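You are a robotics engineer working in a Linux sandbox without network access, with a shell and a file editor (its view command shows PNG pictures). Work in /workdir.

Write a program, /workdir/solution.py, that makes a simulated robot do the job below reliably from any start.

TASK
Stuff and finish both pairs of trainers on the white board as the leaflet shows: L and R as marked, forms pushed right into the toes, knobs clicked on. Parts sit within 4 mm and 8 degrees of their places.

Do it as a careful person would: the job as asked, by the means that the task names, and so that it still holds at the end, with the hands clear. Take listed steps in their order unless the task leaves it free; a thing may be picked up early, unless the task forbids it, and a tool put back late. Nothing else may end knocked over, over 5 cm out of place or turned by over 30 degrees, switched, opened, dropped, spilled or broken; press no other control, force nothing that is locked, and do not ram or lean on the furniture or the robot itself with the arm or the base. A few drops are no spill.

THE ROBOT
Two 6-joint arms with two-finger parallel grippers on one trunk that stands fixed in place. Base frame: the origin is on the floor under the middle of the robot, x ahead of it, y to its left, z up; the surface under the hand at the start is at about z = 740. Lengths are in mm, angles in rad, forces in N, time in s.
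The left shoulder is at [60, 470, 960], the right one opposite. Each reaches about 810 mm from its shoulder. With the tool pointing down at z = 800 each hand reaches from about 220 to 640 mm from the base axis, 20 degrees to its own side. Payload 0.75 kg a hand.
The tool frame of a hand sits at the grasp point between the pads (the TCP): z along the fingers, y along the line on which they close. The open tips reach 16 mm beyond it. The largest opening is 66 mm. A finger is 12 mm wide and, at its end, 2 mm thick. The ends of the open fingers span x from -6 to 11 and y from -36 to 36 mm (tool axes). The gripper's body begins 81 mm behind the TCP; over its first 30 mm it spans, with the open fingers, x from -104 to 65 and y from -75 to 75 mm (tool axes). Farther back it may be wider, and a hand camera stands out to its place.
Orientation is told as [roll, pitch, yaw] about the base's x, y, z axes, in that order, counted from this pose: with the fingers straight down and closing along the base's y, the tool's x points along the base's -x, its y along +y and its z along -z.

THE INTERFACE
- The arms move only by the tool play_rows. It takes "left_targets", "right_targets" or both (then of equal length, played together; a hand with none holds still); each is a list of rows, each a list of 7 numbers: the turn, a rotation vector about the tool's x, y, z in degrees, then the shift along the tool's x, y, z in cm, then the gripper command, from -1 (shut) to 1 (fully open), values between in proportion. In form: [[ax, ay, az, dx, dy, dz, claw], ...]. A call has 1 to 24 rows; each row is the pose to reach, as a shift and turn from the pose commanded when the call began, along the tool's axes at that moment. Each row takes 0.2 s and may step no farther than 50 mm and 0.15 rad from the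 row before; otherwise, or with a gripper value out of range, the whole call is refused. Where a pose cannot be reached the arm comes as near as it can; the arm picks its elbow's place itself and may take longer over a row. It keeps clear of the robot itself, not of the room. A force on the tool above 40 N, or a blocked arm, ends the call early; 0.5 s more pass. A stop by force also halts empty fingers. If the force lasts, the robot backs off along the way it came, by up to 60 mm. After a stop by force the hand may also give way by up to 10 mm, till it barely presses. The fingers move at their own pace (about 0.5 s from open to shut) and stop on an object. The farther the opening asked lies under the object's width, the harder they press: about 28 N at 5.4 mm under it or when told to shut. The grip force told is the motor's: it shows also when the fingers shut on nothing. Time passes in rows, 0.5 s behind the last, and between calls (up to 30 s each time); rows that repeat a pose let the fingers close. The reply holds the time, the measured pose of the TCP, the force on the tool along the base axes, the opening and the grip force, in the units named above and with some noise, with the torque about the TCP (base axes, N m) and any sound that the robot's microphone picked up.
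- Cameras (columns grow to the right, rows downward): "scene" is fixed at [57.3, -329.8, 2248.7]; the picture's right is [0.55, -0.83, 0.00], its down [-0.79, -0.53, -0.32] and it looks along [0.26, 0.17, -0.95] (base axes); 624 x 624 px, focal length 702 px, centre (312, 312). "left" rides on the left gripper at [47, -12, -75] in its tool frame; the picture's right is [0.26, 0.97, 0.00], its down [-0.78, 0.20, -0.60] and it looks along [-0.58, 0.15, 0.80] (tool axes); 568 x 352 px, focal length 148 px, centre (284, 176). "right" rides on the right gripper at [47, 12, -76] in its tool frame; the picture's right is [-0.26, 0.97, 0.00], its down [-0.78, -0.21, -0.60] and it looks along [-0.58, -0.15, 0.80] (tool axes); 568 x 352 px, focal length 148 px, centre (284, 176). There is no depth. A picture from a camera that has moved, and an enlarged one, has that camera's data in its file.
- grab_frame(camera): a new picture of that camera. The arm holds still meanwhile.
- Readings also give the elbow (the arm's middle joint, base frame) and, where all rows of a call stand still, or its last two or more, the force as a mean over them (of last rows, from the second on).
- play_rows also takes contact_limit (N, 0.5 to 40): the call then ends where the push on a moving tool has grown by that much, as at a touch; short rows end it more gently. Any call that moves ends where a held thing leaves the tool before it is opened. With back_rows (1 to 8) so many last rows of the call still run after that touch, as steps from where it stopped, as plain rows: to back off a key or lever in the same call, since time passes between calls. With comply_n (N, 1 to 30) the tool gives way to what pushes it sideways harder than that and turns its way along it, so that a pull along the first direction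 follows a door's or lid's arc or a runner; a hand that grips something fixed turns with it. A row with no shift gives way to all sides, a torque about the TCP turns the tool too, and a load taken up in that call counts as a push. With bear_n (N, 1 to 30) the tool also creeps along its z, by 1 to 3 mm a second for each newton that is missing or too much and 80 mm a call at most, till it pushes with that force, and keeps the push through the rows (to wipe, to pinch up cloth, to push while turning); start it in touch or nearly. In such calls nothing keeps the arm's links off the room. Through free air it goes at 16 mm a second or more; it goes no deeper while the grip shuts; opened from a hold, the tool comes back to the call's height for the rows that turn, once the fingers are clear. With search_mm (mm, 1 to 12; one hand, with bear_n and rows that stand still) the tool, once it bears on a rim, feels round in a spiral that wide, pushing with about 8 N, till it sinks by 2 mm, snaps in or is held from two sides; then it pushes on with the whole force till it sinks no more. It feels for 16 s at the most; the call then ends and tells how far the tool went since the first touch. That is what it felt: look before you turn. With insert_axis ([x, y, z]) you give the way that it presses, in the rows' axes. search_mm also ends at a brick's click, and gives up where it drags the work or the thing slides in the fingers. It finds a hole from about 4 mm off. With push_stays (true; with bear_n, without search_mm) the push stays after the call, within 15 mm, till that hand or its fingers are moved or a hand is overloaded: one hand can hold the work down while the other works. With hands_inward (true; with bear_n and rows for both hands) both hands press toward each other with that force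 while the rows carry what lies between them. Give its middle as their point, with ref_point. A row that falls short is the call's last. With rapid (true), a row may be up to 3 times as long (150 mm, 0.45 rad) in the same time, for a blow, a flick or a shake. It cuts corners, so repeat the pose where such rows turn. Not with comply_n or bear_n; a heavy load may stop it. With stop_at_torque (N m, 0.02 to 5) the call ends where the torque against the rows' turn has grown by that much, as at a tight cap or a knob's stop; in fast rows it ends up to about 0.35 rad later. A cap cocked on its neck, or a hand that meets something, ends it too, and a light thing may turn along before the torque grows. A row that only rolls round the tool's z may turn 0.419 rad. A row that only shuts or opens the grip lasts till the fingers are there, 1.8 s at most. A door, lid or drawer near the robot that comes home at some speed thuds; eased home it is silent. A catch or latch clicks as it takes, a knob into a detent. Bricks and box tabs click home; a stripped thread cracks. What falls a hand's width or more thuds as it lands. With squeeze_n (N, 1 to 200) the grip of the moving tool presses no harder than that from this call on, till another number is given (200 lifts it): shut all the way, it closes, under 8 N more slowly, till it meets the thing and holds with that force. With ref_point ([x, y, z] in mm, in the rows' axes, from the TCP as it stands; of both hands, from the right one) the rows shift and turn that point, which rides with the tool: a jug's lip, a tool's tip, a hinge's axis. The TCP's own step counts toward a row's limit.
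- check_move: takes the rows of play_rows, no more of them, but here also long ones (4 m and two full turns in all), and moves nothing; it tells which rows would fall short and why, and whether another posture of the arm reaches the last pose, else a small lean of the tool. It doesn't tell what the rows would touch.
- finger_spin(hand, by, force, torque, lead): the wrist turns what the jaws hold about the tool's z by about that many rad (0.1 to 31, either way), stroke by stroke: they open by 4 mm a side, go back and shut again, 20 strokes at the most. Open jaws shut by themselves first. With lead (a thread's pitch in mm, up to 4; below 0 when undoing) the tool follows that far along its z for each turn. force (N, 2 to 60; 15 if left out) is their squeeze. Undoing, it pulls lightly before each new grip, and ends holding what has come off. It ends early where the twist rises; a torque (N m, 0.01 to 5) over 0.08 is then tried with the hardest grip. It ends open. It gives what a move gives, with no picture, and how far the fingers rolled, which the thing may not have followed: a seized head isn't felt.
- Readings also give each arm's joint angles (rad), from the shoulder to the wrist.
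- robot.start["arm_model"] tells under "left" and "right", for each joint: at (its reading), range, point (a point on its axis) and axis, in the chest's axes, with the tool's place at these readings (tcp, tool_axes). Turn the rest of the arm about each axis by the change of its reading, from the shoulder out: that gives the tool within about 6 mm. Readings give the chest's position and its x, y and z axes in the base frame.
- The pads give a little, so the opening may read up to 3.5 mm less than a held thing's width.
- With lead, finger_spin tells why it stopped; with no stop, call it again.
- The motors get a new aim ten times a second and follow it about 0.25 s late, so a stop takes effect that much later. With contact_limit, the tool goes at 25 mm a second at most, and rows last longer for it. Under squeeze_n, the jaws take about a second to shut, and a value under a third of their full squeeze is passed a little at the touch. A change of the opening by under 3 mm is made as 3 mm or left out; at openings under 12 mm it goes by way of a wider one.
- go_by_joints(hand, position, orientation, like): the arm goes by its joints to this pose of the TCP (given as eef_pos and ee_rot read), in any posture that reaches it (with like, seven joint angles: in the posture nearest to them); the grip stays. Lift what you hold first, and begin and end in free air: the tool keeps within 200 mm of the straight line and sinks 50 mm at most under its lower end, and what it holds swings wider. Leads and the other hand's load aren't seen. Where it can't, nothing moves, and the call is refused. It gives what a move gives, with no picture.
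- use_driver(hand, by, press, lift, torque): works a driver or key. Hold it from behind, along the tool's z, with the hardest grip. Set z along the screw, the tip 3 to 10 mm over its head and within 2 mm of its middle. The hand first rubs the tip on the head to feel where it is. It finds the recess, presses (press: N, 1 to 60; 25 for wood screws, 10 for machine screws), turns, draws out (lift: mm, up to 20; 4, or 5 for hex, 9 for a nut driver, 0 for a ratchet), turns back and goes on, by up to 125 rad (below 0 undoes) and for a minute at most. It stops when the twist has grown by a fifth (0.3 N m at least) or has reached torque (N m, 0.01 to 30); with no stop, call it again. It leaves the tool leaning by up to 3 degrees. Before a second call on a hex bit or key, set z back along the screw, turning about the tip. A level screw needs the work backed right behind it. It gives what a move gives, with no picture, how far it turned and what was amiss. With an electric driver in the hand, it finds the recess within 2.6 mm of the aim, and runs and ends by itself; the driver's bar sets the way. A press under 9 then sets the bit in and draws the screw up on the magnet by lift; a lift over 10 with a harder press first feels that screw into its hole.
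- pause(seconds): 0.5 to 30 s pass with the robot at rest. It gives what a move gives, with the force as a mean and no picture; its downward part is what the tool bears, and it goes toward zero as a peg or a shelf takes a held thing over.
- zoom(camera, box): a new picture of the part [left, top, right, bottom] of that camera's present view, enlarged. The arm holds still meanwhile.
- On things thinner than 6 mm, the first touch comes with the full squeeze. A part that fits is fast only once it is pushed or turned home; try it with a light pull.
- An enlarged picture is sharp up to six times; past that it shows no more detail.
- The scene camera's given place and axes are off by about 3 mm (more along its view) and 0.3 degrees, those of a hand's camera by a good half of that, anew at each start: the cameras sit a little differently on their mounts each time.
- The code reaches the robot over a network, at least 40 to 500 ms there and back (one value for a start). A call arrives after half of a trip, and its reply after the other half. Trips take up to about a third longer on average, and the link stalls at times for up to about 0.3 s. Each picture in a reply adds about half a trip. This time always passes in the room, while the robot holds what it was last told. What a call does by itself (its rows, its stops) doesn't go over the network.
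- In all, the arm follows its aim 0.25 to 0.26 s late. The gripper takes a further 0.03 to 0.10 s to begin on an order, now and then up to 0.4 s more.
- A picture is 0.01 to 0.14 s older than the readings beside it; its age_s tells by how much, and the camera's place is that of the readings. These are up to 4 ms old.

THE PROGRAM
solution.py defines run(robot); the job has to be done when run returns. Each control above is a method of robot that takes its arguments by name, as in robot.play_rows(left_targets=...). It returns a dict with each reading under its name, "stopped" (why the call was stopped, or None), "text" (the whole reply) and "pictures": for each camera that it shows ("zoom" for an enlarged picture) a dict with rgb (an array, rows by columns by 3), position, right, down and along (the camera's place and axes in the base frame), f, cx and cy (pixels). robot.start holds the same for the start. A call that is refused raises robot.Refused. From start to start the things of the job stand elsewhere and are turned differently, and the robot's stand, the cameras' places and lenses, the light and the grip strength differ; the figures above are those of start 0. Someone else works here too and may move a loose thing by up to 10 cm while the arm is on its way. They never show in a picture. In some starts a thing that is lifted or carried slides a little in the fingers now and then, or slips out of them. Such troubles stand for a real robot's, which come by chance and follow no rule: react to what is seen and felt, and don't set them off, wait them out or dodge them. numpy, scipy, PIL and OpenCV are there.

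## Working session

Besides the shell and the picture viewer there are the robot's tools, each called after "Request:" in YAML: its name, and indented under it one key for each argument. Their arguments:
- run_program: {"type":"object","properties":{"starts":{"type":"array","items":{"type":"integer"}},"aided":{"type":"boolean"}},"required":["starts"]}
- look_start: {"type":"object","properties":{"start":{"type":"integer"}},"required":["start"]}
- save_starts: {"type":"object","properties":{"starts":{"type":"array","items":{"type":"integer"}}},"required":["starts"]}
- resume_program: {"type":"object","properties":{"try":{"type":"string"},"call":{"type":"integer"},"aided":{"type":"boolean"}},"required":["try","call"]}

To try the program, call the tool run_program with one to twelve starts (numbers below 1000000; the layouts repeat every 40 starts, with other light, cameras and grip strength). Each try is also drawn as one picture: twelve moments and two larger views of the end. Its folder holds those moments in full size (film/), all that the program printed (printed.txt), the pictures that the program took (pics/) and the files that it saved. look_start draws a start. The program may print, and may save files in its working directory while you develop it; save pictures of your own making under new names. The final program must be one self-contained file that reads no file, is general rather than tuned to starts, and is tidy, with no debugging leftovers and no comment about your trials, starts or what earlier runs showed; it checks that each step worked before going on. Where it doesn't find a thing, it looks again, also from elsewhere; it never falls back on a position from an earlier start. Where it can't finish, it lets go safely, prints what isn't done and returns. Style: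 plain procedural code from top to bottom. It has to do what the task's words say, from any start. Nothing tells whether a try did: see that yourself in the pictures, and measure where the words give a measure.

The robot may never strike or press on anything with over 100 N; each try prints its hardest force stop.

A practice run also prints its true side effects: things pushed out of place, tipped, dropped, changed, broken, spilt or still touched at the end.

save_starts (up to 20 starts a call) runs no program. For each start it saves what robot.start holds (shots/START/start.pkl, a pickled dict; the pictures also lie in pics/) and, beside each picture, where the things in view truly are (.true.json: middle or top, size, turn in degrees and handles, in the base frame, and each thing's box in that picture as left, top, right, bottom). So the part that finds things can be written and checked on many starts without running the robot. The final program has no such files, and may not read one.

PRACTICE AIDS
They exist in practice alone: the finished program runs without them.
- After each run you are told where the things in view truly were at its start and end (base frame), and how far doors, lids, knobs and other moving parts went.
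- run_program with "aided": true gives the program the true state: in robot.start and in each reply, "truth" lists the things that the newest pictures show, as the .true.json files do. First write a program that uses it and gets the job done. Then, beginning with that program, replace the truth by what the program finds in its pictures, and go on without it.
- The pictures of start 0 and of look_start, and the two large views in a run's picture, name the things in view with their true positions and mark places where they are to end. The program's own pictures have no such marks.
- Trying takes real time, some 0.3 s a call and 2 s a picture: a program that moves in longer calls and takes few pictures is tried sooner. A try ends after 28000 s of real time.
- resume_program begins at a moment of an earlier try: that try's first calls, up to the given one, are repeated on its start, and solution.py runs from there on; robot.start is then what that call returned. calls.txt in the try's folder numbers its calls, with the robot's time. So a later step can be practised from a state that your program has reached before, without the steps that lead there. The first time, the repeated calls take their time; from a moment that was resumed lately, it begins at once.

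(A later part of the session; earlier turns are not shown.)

```bash
cd /workdir; cat src/1_math.py src/2_arm.py
```

```text
"""Stuff and finish two pairs of trainers on the white board, in the leaflet's order.

Lengths are in mm and angles in rad. Poses are 4x4 matrices in the base frame.
The frame of a thing has its origin on its underside, x toward its toe and z up.
"""
from types import SimpleNamespace

import cv2
import numpy as np
from scipy.optimize import least_squares, linear_sum_assignment
from scipy.spatial.transform import Rotation

TABLE = 740.0
SIDE = {"left": -1, "right": 1}
DOWN = np.diag([-1.0, 1.0, -1.0])
DEG = np.pi / 180
S = SimpleNamespace()


class Trouble(Exception):
    """A step did not work out."""


# ---------------------------------------------------------------- poses
# Most of these also take stacks of angles or poses.

def plane_turn(a, i, j):
    R = np.zeros(np.shape(a) + (3, 3)) + np.eye(3)
    R[..., i, i] = R[..., j, j] = np.cos(a)
    R[..., j, i], R[..., i, j] = np.sin(a), -np.sin(a)
    return R


def rx(a):
    return plane_turn(a, 1, 2)


def ry(a):
    return plane_turn(a, 2, 0)


def rz(a):
    return plane_turn(a, 0, 1)


def pose(R=np.eye(3), p=(0, 0, 0)):
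    T = np.zeros(np.broadcast_shapes(R.shape[:-2], np.shape(p)[:-1]) + (4, 4))
    T[..., :3, :3], T[..., :3, 3], T[..., 3, 3] = R, p, 1
    return T


def shift(x=0.0, y=0.0, z=0.0):
    return pose(p=np.stack(np.broadcast_arrays(x, y, z), -1))


def flat(x, y, yaw=0.0, z=TABLE):
    return shift(x, y, z) @ pose(rz(yaw))


def inv(T):
    return np.linalg.inv(T)


def apply(T, points):
    return np.asarray(points, float) @ T[:3, :3].T + T[:3, 3]


def apply_each(poses, points):
    return points @ poses[..., :3, :3].swapaxes(-1, -2) + poses[..., None, :3, 3]


def rotvec(T):
    return Rotation.from_matrix(T[..., :3, :3]).as_rotvec()


def nudge(d, centre=np.zeros(3)):
    """The motion that turns by d[:3] about centre and then shifts by d[3:]."""
    R = Rotation.from_rotvec(d[:3]).as_matrix()
    return pose(R, centre + d[3:] - R @ centre)


def between(A, B, t):
    R = A[:3, :3] @ Rotation.from_rotvec(t * rotvec(inv(A) @ B)).as_matrix()
    return pose(R, A[:3, 3] + t * (B[:3, 3] - A[:3, 3]))


def norm(v):
    return np.linalg.norm(v, axis=-1)


def apart(A, B):
    return norm(A[..., :3, 3] - B[..., :3, 3])


def grid(*axes):
    return np.stack(np.meshgrid(*axes, indexing="ij"), -1).reshape(-1, len(axes))


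def resample(rows, along, marks):
    return np.column_stack([np.interp(marks, along, column) for column in rows.T])


def wrap(a):
    return (a + np.pi) % (2 * np.pi) - np.pi


def heading(T):
    return np.arctan2(T[..., 1, 0], T[..., 0, 0])


def tool(p, toward=0.0, lean=0.0, roll=0.0):
    """The hand at p, its fingers leaning from straight down toward an azimuth."""
    return pose(rz(toward) @ ry(-lean) @ rz(roll) @ DOWN, p)


# ---------------------------------------------------------------- arm model

UPPER, FOREARM, HAND = np.array([60.0, 0, 300]), 300.0, 199.8
TIP = shift(2, 0, 16)
LOW = np.array([-3.0, -1.75, 0.32, -2.9, 0.12, -2.97])
HIGH = np.array([3.0, 1.228, 3.0, 2.9, 2.12, 2.97])


def shoulder(hand):
    return np.array([60.0, -470.0 * SIDE[hand], 960.0])


def bearing(hand, p):
    return np.arctan2(*(np.asarray(p) - shoulder(hand))[1::-1])


def elbow(hand, q):
    return shoulder(hand) + rz(SIDE[hand] * q[0]) @ ry(q[1]) @ UPPER


def forward(hand, q):
    s, q = SIDE[hand], np.moveaxis(q, -1, 0)
    A = rz(s * q[0]) @ ry(q[1])
    B = A @ ry(q[2])
    R = B @ rz(s * q[3]) @ ry(q[4]) @ rz(s * q[5])
    return pose(R, shoulder(hand) + A @ UPPER + FOREARM * B[..., 2] + HAND * R[..., 2])


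def wrist(hand, T):
    """Where the wrist is for a tool pose, from the shoulder."""
    return T[..., :3, 3] - HAND * T[..., :3, 2] - shoulder(hand)


def inverse(hand, T):
    """The elbow-up joint angles for a tool pose; the arm is straight where the pose is too far."""
    s, upper, crook = SIDE[hand], norm(UPPER), np.arctan2(UPPER[0], UPPER[2])
    x, y, z = np.moveaxis(wrist(hand, T), -1, 0)
    c = np.clip((x * x + y * y + z * z - upper ** 2 - FOREARM ** 2) / (2 * upper * FOREARM), -1, 1)
    azimuth, bend = np.arctan2(y, x), np.arccos(c)
    rise = np.arctan2(np.hypot(x, y), z) - np.arctan2(FOREARM * np.sin(bend), upper + FOREARM * c)
    M = ry(-rise - bend) @ rz(-azimuth) @ T[..., :3, :3]
    return np.stack([s * azimuth, rise - crook, bend + crook, s * np.arctan2(M[..., 1, 2], M[..., 0, 2]),
                     np.arccos(np.clip(M[..., 2, 2], -1, 1)), s * np.arctan2(M[..., 2, 1], -M[..., 2, 0])], -1)


def allowed(q):
    return ((q > LOW) & (q < HIGH)).all(-1)


# ---------------------------------------------------------------- true hand poses
# Each arm's errors are 18 numbers: joint offsets, the base's pose and the camera's seat.

ERROR_SIZE = np.r_[np.array([1.0, 0.6, 0.6, 2.5, 2.5, 2.5]) * DEG,
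                   np.full(3, 0.25 * DEG), np.full(3, 6.0), np.full(3, 0.15 * DEG), np.full(3, 2.0)]


def true_tool(hand, q, errors=None):
    e = S.arm[hand].errors if errors is None else errors
    return nudge(e[6:12], shoulder(hand)) @ forward(hand, q + e[:6])


def true_seat(hand, errors=None):
    e = S.arm[hand].errors if errors is None else errors
    return nudge(e[12:], S.arm[hand].seat[:3, 3]) @ S.arm[hand].seat


def joints_for(hand, T):
    """The joint readings at which the hand truly has pose T."""
    e = S.arm[hand].errors
    return inverse(hand, inv(nudge(e[6:12], shoulder(hand))) @ T) - e[:6]


def take_readings(reply):
    for hand, arm in S.arm.items():
        R = Rotation.from_euler("xyz", reply[hand + "_ee_rot"]).as_matrix() @ DOWN
        arm.read = pose(R, reply[hand + "_eef_pos"])
        rounded, exact = np.delete(reply[hand + "_joint angles"], 2), inverse(hand, arm.read)
        arm.q = exact if abs(exact - rounded).max() < 0.01 else rounded
        arm.width = reply[hand + "_gripper_width"]
    S.snapped |= "snap" in reply["text"] or "click" in reply["text"]


def where(hand):
    return true_tool(hand, S.arm[hand].q)


def fit_errors(hand):
    """Fit the arm's errors to every sighting of the board."""
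    arm = S.arm[hand]

    def misfit(x):
        e = x * ERROR_SIZE
        seat = true_seat(hand, e)
        out = [x]
        for q, seen, weight in arm.sightings:
            C = true_tool(hand, q, e) @ seat
            out.append(weight @ np.r_[rotvec(C @ inv(seen)), C[:3, 3] - seen[:3, 3]])
        return np.concatenate(out)

    arm.errors = least_squares(misfit, arm.errors / ERROR_SIZE, loss="soft_l1", f_scale=2, max_nfev=12).x * ERROR_SIZE


# ---------------------------------------------------------------- moving
# A joint stops short of its command by its friction and the arm's weight, so every row leads it by that much.

LEVER = np.array([650, 650, 450, 150, 200, 20])
SIX = np.arange(6)


def leads(hand, q):
    """How far each joint's command has to be ahead of it, for a falling and for a rising angle."""
    upper, fore = (ry(q[1]) @ UPPER)[0] / 300, np.sin(q[1] + q[2])
    out = (rz(-SIDE[hand] * q[0]) @ forward(hand, q)[:3, 2])[0]
    load = S.arm[hand].load * np.array([upper + fore + 0.7 * out, fore + 0.7 * out])
    return np.array([[-2.6, -9.6 - 28 * upper - 16.3 * fore - 4.8 * out - 2.5 * load[0],
                      -4.3 - 11.2 * fore - 3 * out - 2.5 * load[1], -2.9, -3.9, -1.9],
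                     [2.8, 0.5 - 7.5 * upper - 0.5 * load[0], -1.7 + 2.3 * fore + 3 * out - 0.5 * load[1],
                      2.2, 4.7, 3.3]]) / 1000


def lose_commands():
    """After a stop, both arms are commanded to where they stand, which is known only roughly."""
    for arm in S.arm.values():
        arm.aim, arm.command, arm.lost = arm.q, arm.read, True


def play(hand, commands, **options):
    """Play commanded joint angles as rows."""
    arm = S.arm[hand]
    poses, last = [], arm.command
    for q in commands:
        T = forward(hand, q)
        n = int(max(apart(T, last) / 49, norm(rotvec(inv(last) @ T)) / 0.147)) + 1
        poses += [between(last, T, (i + 1) / n) for i in range(n)]
        last = T
    for i in range(0, len(poses), 24):
        steps = [inv(arm.command) @ T for T in poses[i:i + 24]]
        rows = [np.r_[rotvec(D) / DEG, D[:3, 3] / 10, arm.claw].tolist() for D in steps]
        reply = S.robot.play_rows(**{hand + "_targets": rows}, **options)
        take_readings(reply)
        if reply["stopped"] or "out of reach" in reply["text"]:
            lose_commands()
            raise Trouble("the %s arm was stopped: %s" % (hand, reply["stopped"] or "out of reach"))
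        arm.command = poses[i:i + 24][-1]
    arm.aim = commands[-1]


def follow(hand, path, **options):
    """Move through joint angles, leading each joint by its friction."""
    arm = S.arm[hand]
    lead, turned, commands = np.clip(arm.aim - arm.q, *leads(hand, arm.q)), arm.q.copy(), []
    for q in path:
        going = abs(q - turned) * LEVER > 0.35
        lead = np.where(going, leads(hand, q)[(q > turned).astype(int), SIX], lead)
        turned = np.where(going, q, turned)
        commands.append(turned + lead)
    play(hand, commands + commands[-1:], **options)


def glide(hand, *poses, step=12.0):
    """Move the hand along straight lines through the poses."""
    line = [where(hand)]
    for B in poses:
        A = line[-1]
        n = int(max(apart(A, B) / step, norm(rotvec(inv(A) @ B)) / min(0.11, step / 150))) + 1
        line += [between(A, B, (i + 1) / n) for i in range(n)]
    path = joints_for(hand, np.array(line))
    if not allowed(path[1:]).all() or abs(np.diff(path, axis=0)).max() > 0.6:
        raise Trouble("a pose is out of the %s arm's reach" % hand)
    follow(hand, path[1:])


def settle(hand, T, within=1.3, tries=3):
    """Work off what is left between the hand and pose T, in free air."""
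    trim = np.zeros(3)
    for i in range(tries):
        miss = T[:3, 3] - where(hand)[:3, 3]
        if norm(miss) < within:
            break
        trim += 0.8 * np.clip(miss, -4, 4) * (i > 0)
        glide(hand, shift(*trim) @ T)


def set_claw(hand, width, **options):
    """Open or shut the fingers to a width, the arm keeping still."""
    arm = S.arm[hand]
    arm.claw = float(np.clip(width / 33 - 1, -1, 1))
    play(hand, [arm.aim] * 3, **options)


def jump(hand, q):
    """Go by the joints in free air, which also makes the commanded pose known again."""
    arm = S.arm[hand]
    aim = q + leads(hand, q)[(q > arm.q).astype(int), SIX]
    T = forward(hand, aim)
    reply = S.robot.go_by_joints(hand=hand, position=T[:3, 3].tolist(), like=np.insert(aim, 2, 0).tolist(),
                                 orientation=Rotation.from_matrix(T[:3, :3] @ DOWN).as_euler("xyz").tolist())
    take_readings(reply)
    arm.aim, arm.command, arm.lost = aim, T, False
    if reply["stopped"]:
        lose_commands()


def start_arms(robot):
    S.robot, S.snapped = robot, False
    S.arm = {hand: SimpleNamespace(errors=np.zeros(18), load=0.0, claw=1.0, sightings=[], leg=None)
             for hand in SIDE}
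    take_readings(robot.start)
    for hand, arm in S.arm.items():
        arm.seat = inv(arm.read) @ camera_pose(robot.start["pictures"][hand])
    lose_commands()
```

```bash
cd /workdir; cat src/3_vision.py
```

```text
# ---------------------------------------------------------------- pictures

LIGHT, RED, WARM, BLUE = range(4)
PLATE = (176.0, 841.0)


def camera_pose(picture):
    R = np.array([picture["right"], picture["down"], picture["along"]], float).T
    return pose(Rotation.from_matrix(R).as_matrix(), picture["position"])


def make_view(picture, place):
    """A picture with its camera's true pose and the colour channels in which edges are sought."""
    rgb = np.asarray(picture["rgb"]).astype(np.float32)
    r, g, b = np.moveaxis(cv2.GaussianBlur(rgb, (0, 0), 0.8), 2, 0)
    return SimpleNamespace(rgb=rgb, place=place, f=picture["f"], centre=np.array([picture["cx"], picture["cy"]]) - 0.5,
                           size=np.array(rgb.shape[1::-1]), channels=np.stack([b, r - g, r - b, b - g]),
                           free=np.ones(rgb.shape[:2], bool), blurred={})


def pixels(view, points):
    """Where points of the base frame show in a view, and how far ahead of it they are."""
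    P = apply(inv(view.place), points)
    return view.f * P[..., :2] / np.maximum(P[..., 2:], 1e-3) + view.centre, P[..., 2]


def in_view(view, uv, depth):
    u, v = np.moveaxis(np.clip(uv, 0, view.size - 1).astype(int), -1, 0)
    return (depth > 15) & (uv > 2).all(-1) & (uv < view.size - 3).all(-1) & view.free[v, u]


def sample(channels, which, uv):
    height, width = channels.shape[1:]
    u, v = np.clip(uv[..., 0], 0, width - 1), np.clip(uv[..., 1], 0, height - 1) + height * which
    return cv2.remap(channels.reshape(-1, width), u.astype(np.float32), v.astype(np.float32), cv2.INTER_LINEAR)


def from_above(view, frame, half, grain):
    """The view laid flat on the plane of a frame: colours, where they are valid, and each cell's place."""
    x, y = np.meshgrid(np.arange(half[0], -half[0] - 1e-6, -grain), np.arange(half[1], -half[1] - 1e-6, -grain),
                       indexing="ij")
    points = apply(frame, np.stack([x, y, 0 * x], -1))
    uv, depth = pixels(view, points)
    valid = in_view(view, uv, depth)
    uv = np.clip(uv, -1, view.size).astype(np.float32)
    return cv2.remap(view.rgb, uv[..., 0], uv[..., 1], cv2.INTER_LINEAR), valid, points


def zoom_box(whole, points):
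    """The box of a camera's view that holds the points, or None if they are not in it."""
    uv, depth = pixels(whole, points)
    if (depth < 15).all():
        return None
    uv = np.clip(uv[depth >= 15], 0, whole.size)
    half = np.clip(np.max(np.ptp(uv, axis=0) / whole.size), 1 / 6, 1) * whole.size / 2
    middle = np.clip((uv.min(0) + uv.max(0)) / 2, half, whole.size - half)
    return [int(round(v)) for v in np.r_[middle - half, middle + half]]


FINGER = np.array([[x, y, z] for z, xs, thick in ((17, (-3, 10), 3.5), (-50, (-27, 35), 33))
                   for x in xs for y in (-1, thick)], float)


def hide(view, points):
    """Mark what lies behind the hull of the points as not seen."""
    hull = cv2.convexHull(np.clip(pixels(view, points)[0], -2e4, 2e4).astype(np.int32))
    view.free &= cv2.fillConvexPoly(np.zeros(view.free.shape, np.uint8), hull, 1) == 0


def mask_fingers(view, width):
    for side in (1, -1):
        hide(view, apply(view.hand, (FINGER + [0, width / 2, 0]) * [1, side, 1]))


def mask_arms(view):
    cube = grid((-1, 1), (-1, 1), (-1, 1))
    hide(view, grid((0, PLATE[0]), (-590, 590), PLATE[1:]))
    for hand, arm in S.arm.items():
        joints = [shoulder(hand) - [0, 0, 150], shoulder(hand), elbow(hand, arm.q), apply(arm.read, [0, 0, -HAND])]
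        for a, b, girth in zip(joints, joints[1:], (70, 45, 35)):
            hide(view, np.vstack([a + girth * cube, b + girth * cube]))
        hide(view, apply(arm.read, np.vstack([grid((-105, 60), (-75, 75), (-75, -140)), grid([0], (-36, 36), (16, -200))])))


def look(camera, points=None):
    """A new view from a camera, enlarged on the given points."""
    whole = S.whole[camera]
    whole.place = S.scene_place if camera == "scene" else where(camera) @ true_seat(camera)
    box = None if points is None else zoom_box(whole, points)
    if box is None or box[2] - box[0] > 0.95 * whole.size[0]:
        picture = S.robot.grab_frame(camera=camera)["pictures"][camera]
    else:
        picture = S.robot.zoom(camera=camera, box=box)["pictures"]["zoom"]
    view = make_view(picture, whole.place)
    if camera != "scene":
        view.q, view.hand = S.arm[camera].q, where(camera)
        mask_fingers(view, S.arm[camera].width)
    return view


def look_over_table():
    """One fine view of the table, pieced together from evenly exposed enlargements of the scene camera."""
    whole = look("scene")
    uv = pixels(whole, apply(S.board, grid(np.arange(-240, 300, 20), np.arange(-620, 621, 20), (0, 90))))[0]
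    rgb, tile = np.zeros((*3 * whole.size[::-1], 3), np.float32), whole.size // 3
    for cell in grid(range(3), range(3)):
        if (uv // tile == cell).all(1).sum() > 3:
            box, (left, top) = np.r_[cell * tile, cell * tile + tile], cell * whole.size
            part = S.robot.zoom(camera="scene", box=box.tolist())["pictures"]["zoom"]["rgb"]
            gain = whole.rgb[box[1]:box[3], box[0]:box[2]].mean((0, 1)) / np.mean(part, (0, 1))
            rgb[top:top + whole.size[1], left:left + whole.size[0]] = gain * part
    cx, cy = 3 * (whole.centre + 0.5)
    view = make_view(dict(rgb=rgb, f=3 * whole.f, cx=cx, cy=cy), whole.place)
    view.free = rgb.any(2)
    mask_arms(view)
    return view


# ---------------------------------------------------------------- edge models
# An edge is a row: point, tangent, channel. The channel grows toward the tangent's right.

def chain(points, step=4.0, channel=LIGHT):
    rows = []
    points = np.asarray(points, float)
        length = norm(b - a)
        n = max(1, round(length / step))
        rows += [np.r_[a + (b - a) * (i + 0.5) / n, (b - a) / length, channel] for i in range(n)]
    return np.array(rows)


def polygon(xy, z, step=4.0, sign=1, channel=LIGHT):
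    """A level polygon whose channel is lower inside (sign 1) or higher inside (sign -1)."""
    P = np.c_[xy, np.full(len(xy), z)]
    if sign * np.cross(P, np.roll(P, -1, 0))[:, 2].sum() < 0:
        P = P[::-1]
    return chain(np.vstack([P, P[:1]]), step, channel)


def circle(centre, radius, n=24, sign=1, channel=LIGHT):
    a = sign * np.arange(n) * 2 * np.pi / n
    c, s, zero = np.cos(a), np.sin(a), np.zeros(n)
    return np.c_[centre + radius * np.c_[c, s, zero], -sign * s, sign * c, zero, zero + channel]


def rectangle(x, y, half_x, half_y):
    return np.array([[-1, -1], [1, -1], [1, 1], [-1, 1]]) * [half_x, half_y] + [x, y]


def moved(T, edges):
    return np.c_[apply(T, edges[:, :3]), edges[:, 3:6] @ T[:3, :3].T, edges[:, 6]]


def project_edges(view, edges):
    uv, depth = pixels(view, edges[:, :3])
    t = pixels(view, edges[:, :3] + 0.2 * edges[:, 3:6])[0] - uv
    t /= norm(t)[:, None] + 1e-9
    return uv, np.c_[t[:, 1], -t[:, 0]] * -1, in_view(view, uv, depth)


def find_edges(view, edges, reach):
    """For each model edge, the nearest strong step in the picture along its normal."""
    uv, n, visible = project_edges(view, edges)
    s = np.arange(-reach - 1, reach + 1.01, 0.5)
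    profile = sample(view.channels, edges[:, 6:], uv[:, None] + s[:, None] * n[:, None])
    g, s = profile[:, 2:] - profile[:, :-2], s[1:-1]
    i, j = np.clip(np.argmax(g * np.exp(-0.5 * (s / reach) ** 2), 1), 1, len(s) - 2), np.arange(len(edges))
    a, b, c = g[j, i - 1], g[j, i], g[j, i + 1]
    offset = s[i] + 0.5 * np.clip(0.5 * (a - c) / np.minimum(a - 2 * b + c, -1e-6), -1, 1)
    weight = np.clip(b / 10, 0, 1) * (b > 1.8) * (b >= a) * (b >= c) * visible
    return uv + offset[:, None] * n, n, weight, visible


def align(views, model, start, doubt, reaches=(10, 6, 4, 3, 2, 2), centre=None):
    """Refine the pose of a model on the edges in the views.

    model(view, pose) gives edges in the thing's frame; doubt is how far the start may be off
    (three turns about centre, three shifts). Gives the pose, the number of edges that were met,
    their share of those in view, and the information matrix.
    """
    centre = start[:3, 3] if centre is None else centre
    d, prior = np.zeros(6), np.diag(np.asarray(doubt, float) ** -2)
    for reach in reaches:
        T = nudge(d, centre) @ start
        shapes = [model(view, T) for view in views]
        hits = [find_edges(view, moved(T, edges), reach) for view, edges in zip(views, shapes)]
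        scale = 0.25 * reach
        for _ in range(3):
            T = nudge(d, centre) @ start
            info, pull, met, shown = np.zeros((6, 6)), np.zeros(6), 0, 0
            for view, edges, (uv, n, weight, visible) in zip(views, shapes, hits):
                P = apply(T, edges[:, :3])
                now, depth = pixels(view, P)
                miss = np.sum((uv - now) * n, 1) * visible
                G = np.c_[view.f * n, -np.sum(n * (now - view.centre), 1)] / np.maximum(depth, 15)[:, None]
                G = G @ view.place[:3, :3].T * visible[:, None]
                J = np.c_[np.cross(P - centre - d[3:], G), G]
                k = weight / (1 + (miss / scale) ** 2) / max(1, scale) ** 2
                info, pull = info + J.T @ (J * k[:, None]), pull + J.T @ (k * miss)
                met, shown = met + np.sum((weight > 0) & (abs(miss) < 0.6 * reach)), shown + visible.sum()
            d = d + np.linalg.solve(info + prior, pull - prior @ d)
    return SimpleNamespace(pose=nudge(d, centre) @ start, met=met, shown=shown, share=met / max(shown, 1), info=info)


def rate(view, edges, poses, blur):
    """How well the edges lie on steps in the picture, at each of the poses."""
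    if blur not in view.blurred:
        view.blurred[blur] = np.stack([cv2.GaussianBlur(c, (0, 0), blur) for c in view.channels])
    uv, depth = pixels(view, apply_each(poses, edges[:, :3]))
    t = pixels(view, apply_each(poses, edges[:, :3] + 0.2 * edges[:, 3:6]))[0] - uv
    n = np.stack([-t[..., 1], t[..., 0]], -1) * blur / (norm(t)[..., None] + 1e-9)
    step = sample(view.blurred[blur], edges[:, 6], uv + n) - sample(view.blurred[blur], edges[:, 6], uv - n)
    return (np.clip(step, -10, 25) * in_view(view, uv, depth)).mean(1)


# ---------------------------------------------------------------- the board

FLOOR, TOP = 9.0, 17.0
BAY_FLOOR, BOARD_TOP = 8.0, 16.0
BAY_Y = (150.0, 50.0, -50.0, -150.0)
GLYPH = {"L": [np.array([[17.3, 12], [-17.3, 12], [-17.3, -13.7], [-11.9, -13.7], [-11.9, 5], [17.3, 5]])],
         "R": [np.array([[16.6, 14.2], [-16.7, 14.2], [-16.7, 7.4], [-3.9, 7.4], [-3.9, -1], [-16.7, -8.9],
                         [-16.7, -16.3], [-3, -7.5], [-0.7, -11.5], [3.8, -14.5], [8.9, -14.7], [13.3, -12.5],
                         [15.6, -9], [16.6, -4.6]]),
               np.array([[11.3, 7.5], [11.3, -2.8], [10.9, -5.4], [8.7, -7.7], [4.2, -7.7], [2.4, -6.3],
                         [1.3, -4.3], [1.3, 7.5]])]}


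def letter(name, x, y, z, scale, step=4.0):
    return np.vstack([polygon(xy * scale + [x, y], z, step, 1 - 2 * i) for i, xy in enumerate(GLYPH[name])])


def board_edges():
    parts = []
    for name, y in zip("LRLR", BAY_Y):
        parts += [polygon(rectangle(-34, y, 25, 15), FLOOR, 5), letter(name, 41, y, FLOOR + 0.2, 1),
                  letter(name, -116.1, y, TOP + 0.1, 0.5, 3)]
    for s in (1, -1):
        parts += [chain([[128.1 * s, 190 * s, TOP], [128.1 * s, -190 * s, TOP]], 8),
                  chain([[-116 * s, 202.1 * s, TOP], [116 * s, 202.1 * s, TOP]], 8)]
    return np.vstack(parts)


BOARD = board_edges()


def spot_board(view):
    """The board's rough pose, by matching a drawing of it to the view laid flat."""
    grain = 2.5
    drawing = np.ones((int(250 / grain), int(396 / grain), 3), np.float32)
    for i, (name, y) in enumerate(zip("LRLR", BAY_Y)):
        shapes = [(rectangle(-34, y, 25, 15), (0.85, 0.35, 0.15) if i > 1 else (0.2, 0.2, 0.2)),
                  (GLYPH[name][0] + [41, y], (0.2, 0.2, 0.2))]
        for xy, colour in shapes:
            cells = (np.array(drawing.shape[1::-1]) - 1) / 2 - xy[:, ::-1] / grain
            cv2.fillPoly(drawing, [np.round(cells).astype(np.int32)], colour)
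    found = []
    for yaw in np.arange(-12, 13, 3) * DEG:
        rgb, _, points = from_above(view, flat(520, 0, yaw, TABLE + FLOOR), (350, 500), grain)
        score = cv2.matchTemplate(rgb, drawing, cv2.TM_CCOEFF_NORMED)
        i, j = np.unravel_index(score.argmax(), score.shape)
        found.append((score.max(), *points[i + len(drawing) // 2, j + drawing.shape[1] // 2, :2], yaw))
    return flat(*max(found)[1:])


def box_corners(T, low, high):
    return apply(T, grid(*zip(low, high)))


def find_board():
    """Fix the board's pose and correct the scene camera's place on it."""
    rough = spot_board(look("scene"))
    view = look("scene", box_corners(rough, (-150, -220, 0), (150, 220, 20)))
    fit = align([view], lambda *_: BOARD, rough, [0.004, 0.004, 0.05, 8, 8, 4], (14, 10, 6, 4, 3, 2, 2))
    if fit.met < 250 or fit.share < 0.55:
        return False
    S.board = flat(*fit.pose[:2, 3], heading(fit.pose))
    S.scene_place = S.board @ inv(fit.pose) @ S.scene_place
    return True


def sight_board(hand, view, span):
    """Locate the hand's camera on the board, seeking over span rad, and refit the arm's errors."""
    eye, start = view.place[:3, 3], S.board
    if span:
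        steps = np.arange(-span, span + 1e-6, 0.014)
        turns = grid(steps, steps, steps[::2]) @ view.place[:3, :3].T
        poses = np.array([nudge(np.r_[w, 0, 0, 0], eye) @ start for w in turns])
        start = poses[rate(view, BOARD[::3], poses, 3).argmax()]
    fit = align([view], lambda *_: BOARD, start, [0.05] * 3 + [15] * 3, (14, 10, 6, 4, 3, 2, 2), eye)
    if fit.met < 110 or fit.share < 0.6:
        return False
    spread = np.linalg.inv(fit.info) * 0.3 + np.diag([0.0012] * 3 + [0.3] * 3) ** 2
    S.arm[hand].sightings.append((view.q, S.board @ inv(fit.pose) @ view.place, np.linalg.inv(np.linalg.cholesky(spread))))
    fit_errors(hand)
    return True


def start_cameras():
    pictures = S.robot.start["pictures"]
    S.whole = {name: make_view(pictures[name], camera_pose(pictures[name])) for name in ("scene", *SIDE)}
    S.scene_place = S.whole["scene"].place
```

```bash
cd /workdir; cat src/4_things.py
```

```text
# ---------------------------------------------------------------- the things
# Each kind has a solid (points on its surface) and a model that gives its edges for a view.

POST = np.array([41.4, 0, 77.6])
DISC = pose(ry(0.23), (79.6, 0, 53.9))
LABEL = np.array([-14.2, 0, 71.5])
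LACES = (((16, 24, 63.2), (15.9, 14.4, 66.8), (13.8, 1.8, 68.9), (9.3, -14.7, 69.1), (6, -27, 63.9)),
         ((5.9, 27, 63.9), (4.1, 15.7, 68.6), (-0.3, -3.7, 70), (-2.6, -15.3, 69.4), (-4.1, -27, 64.3)),
         ((36.5, 11, 65.2), (30.8, 24.6, 62.4), (25.4, 29.2, 61.2), (14.7, 31.6, 61.4), (4.9, 31.6, 64.2)))
KNOB_ON = 68.0
CARD_IN_STAND = 5.0


def block(low, high, step=2.0):
    return grid(*[np.linspace(a, b, int((b - a) / step) + 2) for a, b in zip(low, high)])


def drum(radius, height, centre=(0, 0, 0), hole=0.0):
    r, a, z = grid(np.linspace(hole, radius, 8), np.arange(48) * np.pi / 24, (0, height)).T
    return np.c_[r * np.cos(a), r * np.sin(a), z] + centre


def shoe_solid():
    stations = [-105, -100, -90, -75, -55, -30, -10, 20, 45, 77, 97, 107, 111]
    x, u = grid(np.arange(-105, 111.1, 2), np.linspace(-1, 1, 41)).T
    y = u * np.interp(x, stations, [2, 15, 27, 35, 37.5, 35, 33.5, 38, 40, 35, 24, 14, 2])
    z = np.interp(x, stations, [40, 70, 81, 77, 65, 64, 72, 68, 63, 54, 46, 38, 30]) * (1 - 0.4 * u ** 12)
    collar = (x < -18) & (np.minimum((x + 45) / 44, 0) ** 2 + (y / 30) ** 2 < 1)
    return np.vstack([np.c_[x, y, np.where(collar, 19, z)], np.c_[x, y, 0 * z],
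                      block((-111, -7, 90), (-96, 7, 94)), drum(10.3, 15.6, POST - [0, 0, 15.6])])


def form_solid():
    stations = [-51, -40, -25, -10, 5, 20, 32, 42, 48, 51]
    x, a = grid(np.r_[np.arange(-51, 44, 2.5), 44:51.1], np.linspace(0, np.pi, 41)).T
    w = np.interp(x, stations, [17.6, 20.9, 25.2, 27.4, 27.5, 25.9, 22.8, 17.4, 10, 1.5])
    h = np.interp(x, stations, [31, 33, 31.5, 28.8, 24.7, 20, 15, 10, 7, 6.5])
    return np.vstack([np.c_[x, (w - 1) * np.sign(np.cos(a)) * abs(np.cos(a)) ** 0.5, 6.3 + (h - 6.3) * np.sin(a) ** 3],
                      np.c_[x, w * np.cos(a), 0 * x], np.c_[x, w * np.sign(np.cos(a)), 0 * x + 5]])


SOLID = {"shoe": shoe_solid(), "form": form_solid(), "knob": np.vstack([drum(13.3, 9.8), drum(12, 11.4)]),
         "ring": drum(13.2, 14, hole=7), "card": block((-1.5, -25, 0), (1.5, 25, 75)),
         "stand": np.vstack([block((-18, -32, 0), (18, 32, 4)), block((-7, -30, 4), (7, 30, 19))])}


def outline(view, T, points, sign=1, channel=LIGHT):
    """The edges where a convex solid ends in a view."""
    uv = pixels(view, apply(T, points))[0].astype(np.float32)
    ring = cv2.convexHull(uv, returnPoints=False)[::-sign, 0]
    ring = np.r_[ring, ring[0]]
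    along = np.r_[0, np.cumsum(norm(np.diff(uv[ring], axis=0)))]
    return chain(resample(points[ring], along, np.linspace(0, along[-1], 65)), 1e3, channel)


def unhidden(view, T, edges, solid):
    """The edges that a convex part of the same thing does not cover."""
    hull = cv2.convexHull(pixels(view, apply(T, solid))[0].astype(np.float32))
    return edges[[cv2.pointPolygonTest(hull, tuple(uv), False) < 0 for uv in pixels(view, apply(T, edges[:, :3]))[0]]]


def lace_edges():
    """Both sides of the light laces and of the cord around the tongue."""
    middle = np.vstack([chain(np.array(lace) * [1, side, 1], 9) for lace in LACES for side in (1, -1)])
    across = np.c_[0.6 * np.cross([0, 0, 1], middle[:, 3:6]), np.zeros((len(middle), 4))]
    return np.vstack([middle + across, (middle - across) * [1, 1, 1, -1, -1, -1, 1]])


SHOE_MARKS = np.vstack([lace_edges(), polygon(rectangle(*LABEL[:2], 3.25, 6), LABEL[2], 2, -1, BLUE)])


def shoe_edges(shoe, view, T):
    aside = {"L": -1.6, "R": 1.6}.get(shoe.side, 0)
    marks = np.vstack([moved(shift(y=aside) @ DISC, circle(np.zeros(3), 10.1, 32, -1)), SHOE_MARKS])
    if shoe.knob:
        knob = SOLID["knob"] + [POST[0], 0, KNOB_ON]
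        return np.vstack([unhidden(view, T, marks, 1.15 * knob - 0.15 * POST), outline(view, T, knob, -1)[::2]])
    return np.vstack([unhidden(view, T, marks, drum(12, 16, POST - [0, 0, 16])),
                      circle(POST, 5.86, 24, -1, RED), circle(POST, 2.3, 8, 1, RED)])


def form_depth(view, shoe):
    """How far forward the form lies in a shoe, by the arch of its back; None if that does not show."""
    half = np.array([(16.3, 1.5), (13.6, 13), (11.3, 21), (9.1, 26), (6.5, 28.4)])
    arch = chain(np.c_[np.full(10, -50.5), np.r_[half, half[::-1] * [-1, 1]]], 2.0)
    poses = shoe.pose @ shift(*grid(np.arange(25, 54), np.arange(-8, 9), [19]).T)
    fit = align([view], lambda *_: arch, poses[rate(view, arch, poses, 3).argmax()], [1e-4] * 3 + [3, 3, 0.01], (7, 5, 4, 4))
    return (inv(shoe.pose) @ fit.pose)[0, 3] if fits(fit) else None


def edges_of(thing, view, T):
    if thing.kind == "shoe":
        return shoe_edges(thing, view, T)
    if thing.kind == "knob":
        top = circle([0, 0, 11.3], 12.0, 48, -1)
        near = top[:, :2] @ apply(inv(T), view.place[:3, 3])[:2] > 0
        return top if fineness(view, T[:3, 3]) < 4 else np.vstack([outline(view, T, SOLID["knob"], -1), top[near]])
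    if thing.kind == "card":
        edges = outline(view, T, grid((-1.5, 1.5), (-25, 25), (0, 75)), -1, WARM)
        return edges[edges[:, 2] > 17]
    if thing.colour == "orange":
        edges = outline(view, T, SOLID["ring"], -1, WARM)
        return np.vstack([edges[edges[:, 2] > 13], circle([0, 0, 14], 4.8, 16, 1, WARM)])
    return outline(view, T, SOLID[thing.kind])


def new_thing(kind, T, colour=None):
    return SimpleNamespace(kind=kind, pose=T, colour=colour, side=None, knob=False, placed=False, deeper=0.0)


def known(kind, colour=None, side=None):
    return [t for t in S.things if t.kind == kind and colour in (None, t.colour) and side in (None, t.side)]


def lacking(kind, colour=None):
    """Whether there is one more such thing than is known."""
    fitted = {"form": len(S.stuffed), "knob": sum(shoe.knob for shoe in known("shoe"))}.get(kind, 0)
    return len(known(kind, colour)) + fitted < (1 if colour else {"ring": 2, "card": 1}.get(kind, 4))


def add_thing(view, thing):
    S.things.append(thing)
    hide(view, solid_of(thing))


def forget(thing):
    S.things = [other for other in S.things if other is not thing]


def name_of(thing):
    return " ".join(word for word in (thing.colour, thing.side, thing.kind) if word)


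def solid_of(thing):
    """The thing's surface in the base frame."""
    parts = [SOLID[thing.kind]] + [SOLID["knob"] + [POST[0], 0, KNOB_ON]] * thing.knob
    return apply(thing.pose, np.vstack(parts))


# ---------------------------------------------------------------- finding things

def fineness(view, p):
    """Pixels to a mm at a point."""
    return view.f / max(pixels(view, p)[1], 20)


def search(view, thing, radius, turn):
    """The thing's best rough pose within a radius and a turn of the pose that it is taken to have."""
    step = max(radius / 6, 1.0)
    steps = np.arange(-radius, radius + 0.1, step)
    slides = shift(*grid(steps, steps).T)
    pivot = apply(thing.pose, POST * (thing.kind == "shoe"))
    blur, found = int(np.clip(0.7 * step * fineness(view, pivot), 1.5, 8)), []
    for yaw in np.linspace(-turn, turn, 2 * int(turn / (0.05 if thing.kind == "shoe" else 0.1)) + 1):
        T = nudge(np.r_[0, 0, yaw, 0, 0, 0], pivot) @ thing.pose
        rating = rate(view, edges_of(thing, view, T), slides @ T, blur)
        found.append((rating.max(), slides[rating.argmax()] @ T))
    return max(found, key=lambda f: f[0])[1]


def refine(views, thing, T, tilt=0.001, rise=0.1, slide=5.0):
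    """Fit the thing's edges from a rough pose."""
    pivot = apply(T, POST * (thing.kind == "shoe"))
    first = np.clip(3.5 * fineness(views[0], pivot), 4, 16)
    turn = 1e-4 if thing.kind in ("knob", "ring") else 0.1
    return align(views, lambda view, T: edges_of(thing, view, T), T, [tilt, tilt, turn, slide, slide, rise],
                 np.round(np.geomspace(first, max(2, first / 3.5), 5)), pivot)


def fits(fit):
    return fit.share > 0.55 and fit.met >= 22


def locate(view, thing, radius):
    """Correct a thing's pose from a view. Only a shoe's marks tell whether it is tilted or rides on a rim."""
    shoe = thing.kind == "shoe"
    rough = search(view, thing, radius, 0.02 * radius * (thing.kind not in ("knob", "ring")))
    fit = refine([view], thing, rough, *((0.05, 4) if shoe else (0.004, 0.3)))
    if fits(fit):
        level = flat(*fit.pose[:2, 3], heading(fit.pose), ground(fit.pose[:3, 3]) if shoe else thing.pose[2, 3])
        thing.pose = fit.pose if shoe and not sits_level(fit.pose) else refine([view], thing, level, 1e-4, 0.01).pose
    return fits(fit)


def sits_level(T):
    return T[2, 2] > np.cos(1.5 * DEG) and abs(T[2, 3] - ground(T[:3, 3])) < 2.2


def colours_at(view, points):
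    uv, depth = pixels(view, points)
    u, v = np.clip(uv, 0, view.size - 1).round().astype(int).T
    return view.rgb[v, u][in_view(view, uv, depth)]


def shades(rgb, table):
    """How much each pixel has of the colours that tell the things apart, from 0 to 1."""
    r, g, b = np.moveaxis(rgb / table + 0.03, -1, 0)
    warm, reddish = (r - b) / (r + b), (r - g) / (r + g)
    levels = dict(black=-1.25 * np.log(np.maximum(r, b)) * (g < 1.5 * r), orange=np.minimum(warm - 0.2, reddish - 0.14) / 0.08 * (r > 0.5),
                  yellow=np.minimum(warm - 0.2, 0.17 - reddish) / 0.08 * (r > 0.4), red=(reddish - 0.1) / 0.25,
                  blue=((b - g) / (b + g) - 0.08) / 0.15, white=0.4 + 0.6 * np.log(np.minimum(g, b)))
    return {name: np.clip(level, 0, 1) for name, level in levels.items()}


def table_colour(view):
    points = apply(S.board, grid(np.arange(-225, 120, 10), np.arange(-560, 561, 10), [0]))
    rgb = colours_at(view, points[(abs(points - S.board[:3, 3])[:, :2] > [135, 210]).any(1)])
    grey = rgb[np.ptp(rgb, axis=1) < 0.3 * rgb.max(1)]
    return np.percentile(grey, 70, axis=0) if len(grey) else np.full(3, 128.0)


def round_mean(level, inner, outer):
    r = norm(grid(np.arange(-outer, outer + 1), np.arange(-outer, outer + 1))).reshape(2 * outer + 1, -1)
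    ring = ((r >= inner) & (r <= outer)).astype(np.float32)
    return cv2.filter2D(level.astype(np.float32), -1, ring / ring.sum())


def seeds(view, table, height, colour, inside, outside, least):
    """Places on the table where a ring of a colour at some height stands out from the ring around it, best first."""
    rgb, valid, points = from_above(view, S.board @ shift(30, 0, height), (270, 620), 1.0)
    level = shades(rgb, table)[colour] * valid
    score = round_mean(level, *inside) - round_mean(level, *outside)
    peaks = (score > least) & (score == cv2.dilate(score, np.ones((25, 25)))) & valid
    kept = []
    for p in points[peaks][np.argsort(-score[peaks])]:
        if len(kept) < 12 and all(norm(p - other) > 18 for other in kept):
            kept.append(p)
    return kept


def ground(p):
    """The height on which a small thing would lie at a place."""
    x, y, _ = apply(inv(S.board), p)
    in_bay = np.hypot(max(abs(x) - 68, 0), min(abs(y - np.array(BAY_Y)))) < 42
    return TABLE + (0 if abs(x) > 128 or abs(y) > 202 else BAY_FLOOR if in_bay else BOARD_TOP)


def on_ground(view, seed, height):
    """Slide a seed along its ray to that height over the ground, and give the ground there."""
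    eye = view.place[:3, 3]
    z = ground(eye + (seed - eye) * (eye[2] - TABLE - BAY_FLOOR - height) / (eye[2] - seed[2]))
    return *(eye + (seed - eye) * (eye[2] - z - height) / (eye[2] - seed[2]))[:2], z


def share_of(view, table, colour, points):
    rgb = colours_at(view, points)
    return shades(rgb, table)[colour].mean() if len(rgb) else 0.0


def read_side(view, T):
    """The letter on a shoe's disc, or None if it is not clear."""
    scores = {}
    for side, aside in (("L", -1.6), ("R", 1.6)):
        rgb, _, _ = from_above(view, T @ shift(y=aside) @ DISC, (8, 8), 0.25)
        drawing = np.ones((53, 53), np.float32)
        for i, xy in enumerate(GLYPH[side]):
            cv2.fillPoly(drawing, [np.round(26 - 1.32 * xy[:, ::-1]).astype(np.int32)], i)
        drawing = cv2.GaussianBlur(drawing, (0, 0), 2)[:, 4:-4]
        scores[side] = cv2.matchTemplate(np.ascontiguousarray(rgb[..., 1]), drawing, cv2.TM_CCOEFF_NORMED).max()
    return max(scores, key=scores.get) if abs(scores["L"] - scores["R"]) > 0.15 else None


def find_shoes(view, table):
    for seed in seeds(view, table, POST[2], "red", (3, 5), (7, 9), 0.3):
        x, y, z = on_ground(view, seed, POST[2])
        poses = flat(x, y, np.arange(90) * np.pi / 45, z) @ shift(-POST[0])
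        marks = [share_of(view, table, "white", apply(T @ DISC, drum(9, 0)[-96::4]))
                 + share_of(view, table, "blue", apply(T, LABEL + block((-2, -4, 0), (2, 4, 0)))) for T in poses]
        shoe = new_thing("shoe", poses[np.argmax(marks)])
        rough, doubt = search(view, shoe, 3, 0.1), (0.01, 1)
        if refine([view], shoe, rough, *doubt).share < 0.7:
            doubt = (0.15, 8)
        fit = refine([view], shoe, rough, *doubt)
        if fit.share > 0.6 and fit.met > 35:
            vamp = apply(fit.pose, grid((58, 64, 70), (-18, -14, 14, 18), [54]))
            shoe.colour = "orange" if share_of(view, table, "orange", vamp) > 0.6 else "black"
            shoe.side = read_side(view, fit.pose)
            shoe.pose = refine([view], shoe, fit.pose, *doubt).pose
            if shoe.side and not known("shoe", shoe.colour, shoe.side):
                add_thing(view, shoe)


# kind, colour, height of the spot, rings inside and outside, least contrast, search radius and turn
SPOTS = (("card", "yellow", 50, (0, 8), (40, 42), 0.1, 30, np.pi / 2),
         ("form", "black", 15, (0, 22), (58, 60), 0.3, 24, np.pi),
         ("ring", "orange", 8, (6, 11), (22, 24), 0.4, 8, 0),
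         ("ring", "black", 8, (6, 11), (22, 24), 0.2, 8, 0),
         ("knob", "white", 11.5, (0, 10), (14, 16), 0.06, 4, 0))


def looks_right(view, table, thing, fit, colour):
    """Whether a fitted thing shows its edges and its colour."""
    points = SOLID[thing.kind] * [0.8, 0.8, 1]
    top = apply(fit.pose, points[points[:, 2] > 0.7 * points[:, 2].max() - 15 * (thing.kind == "form")])
    share = share_of(view, table, colour, top)
    return fits(fit) and share > (0.3 if colour in ("white", "black") else 0.5)


def find_loose(view):
    """Add the things that are lacking and show in a view."""
    table = table_colour(view)
    for thing in S.things:
        hide(view, solid_of(thing))
    if lacking("shoe"):
        find_shoes(view, table)
    for points in fixtures():
        hide(view, points)
    for kind, colour, height, inside, outside, least, radius, turn in SPOTS:
        own_colour = colour if kind == "ring" else None
        for seed in seeds(view, table, height, colour, inside, outside, least) if lacking(kind, own_colour) else []:
            if not lacking(kind, own_colour) or not in_view(view, *pixels(view, seed)):
                continue
            x, y, z = on_ground(view, seed, height)
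            thing = new_thing(kind, flat(x, y, 0, z + CARD_IN_STAND * (kind == "card")), own_colour)
            fit = refine([view], thing, search(view, thing, radius, turn))
            if kind == "form":
                thing.pose = fit.pose @ pose(rz(np.pi))
                fit = max(fit, refine([view], thing, search(view, thing, 12, 0.2)), key=lambda f: f.met)
            if looks_right(view, table, thing, fit, colour):
                thing.pose = fit.pose
                add_thing(view, thing)
                if kind == "card":
                    add_thing(view, new_thing("stand", shift(z=-CARD_IN_STAND) @ fit.pose))


def fixtures():
    """The leaflet, the slot and the bays' colour patches, which are not to be taken for loose things."""
    return [apply(S.board, points) for points in (
        np.vstack([grid([135], (-320, 320), [0]), grid((260, 360), (-320, 320), (0, 290))]),
        grid((110, 128), (-32, 32), (16, 32)), *[grid((-60, -8), (y - 16, y + 16), [FLOOR]) for y in BAY_Y])]
```

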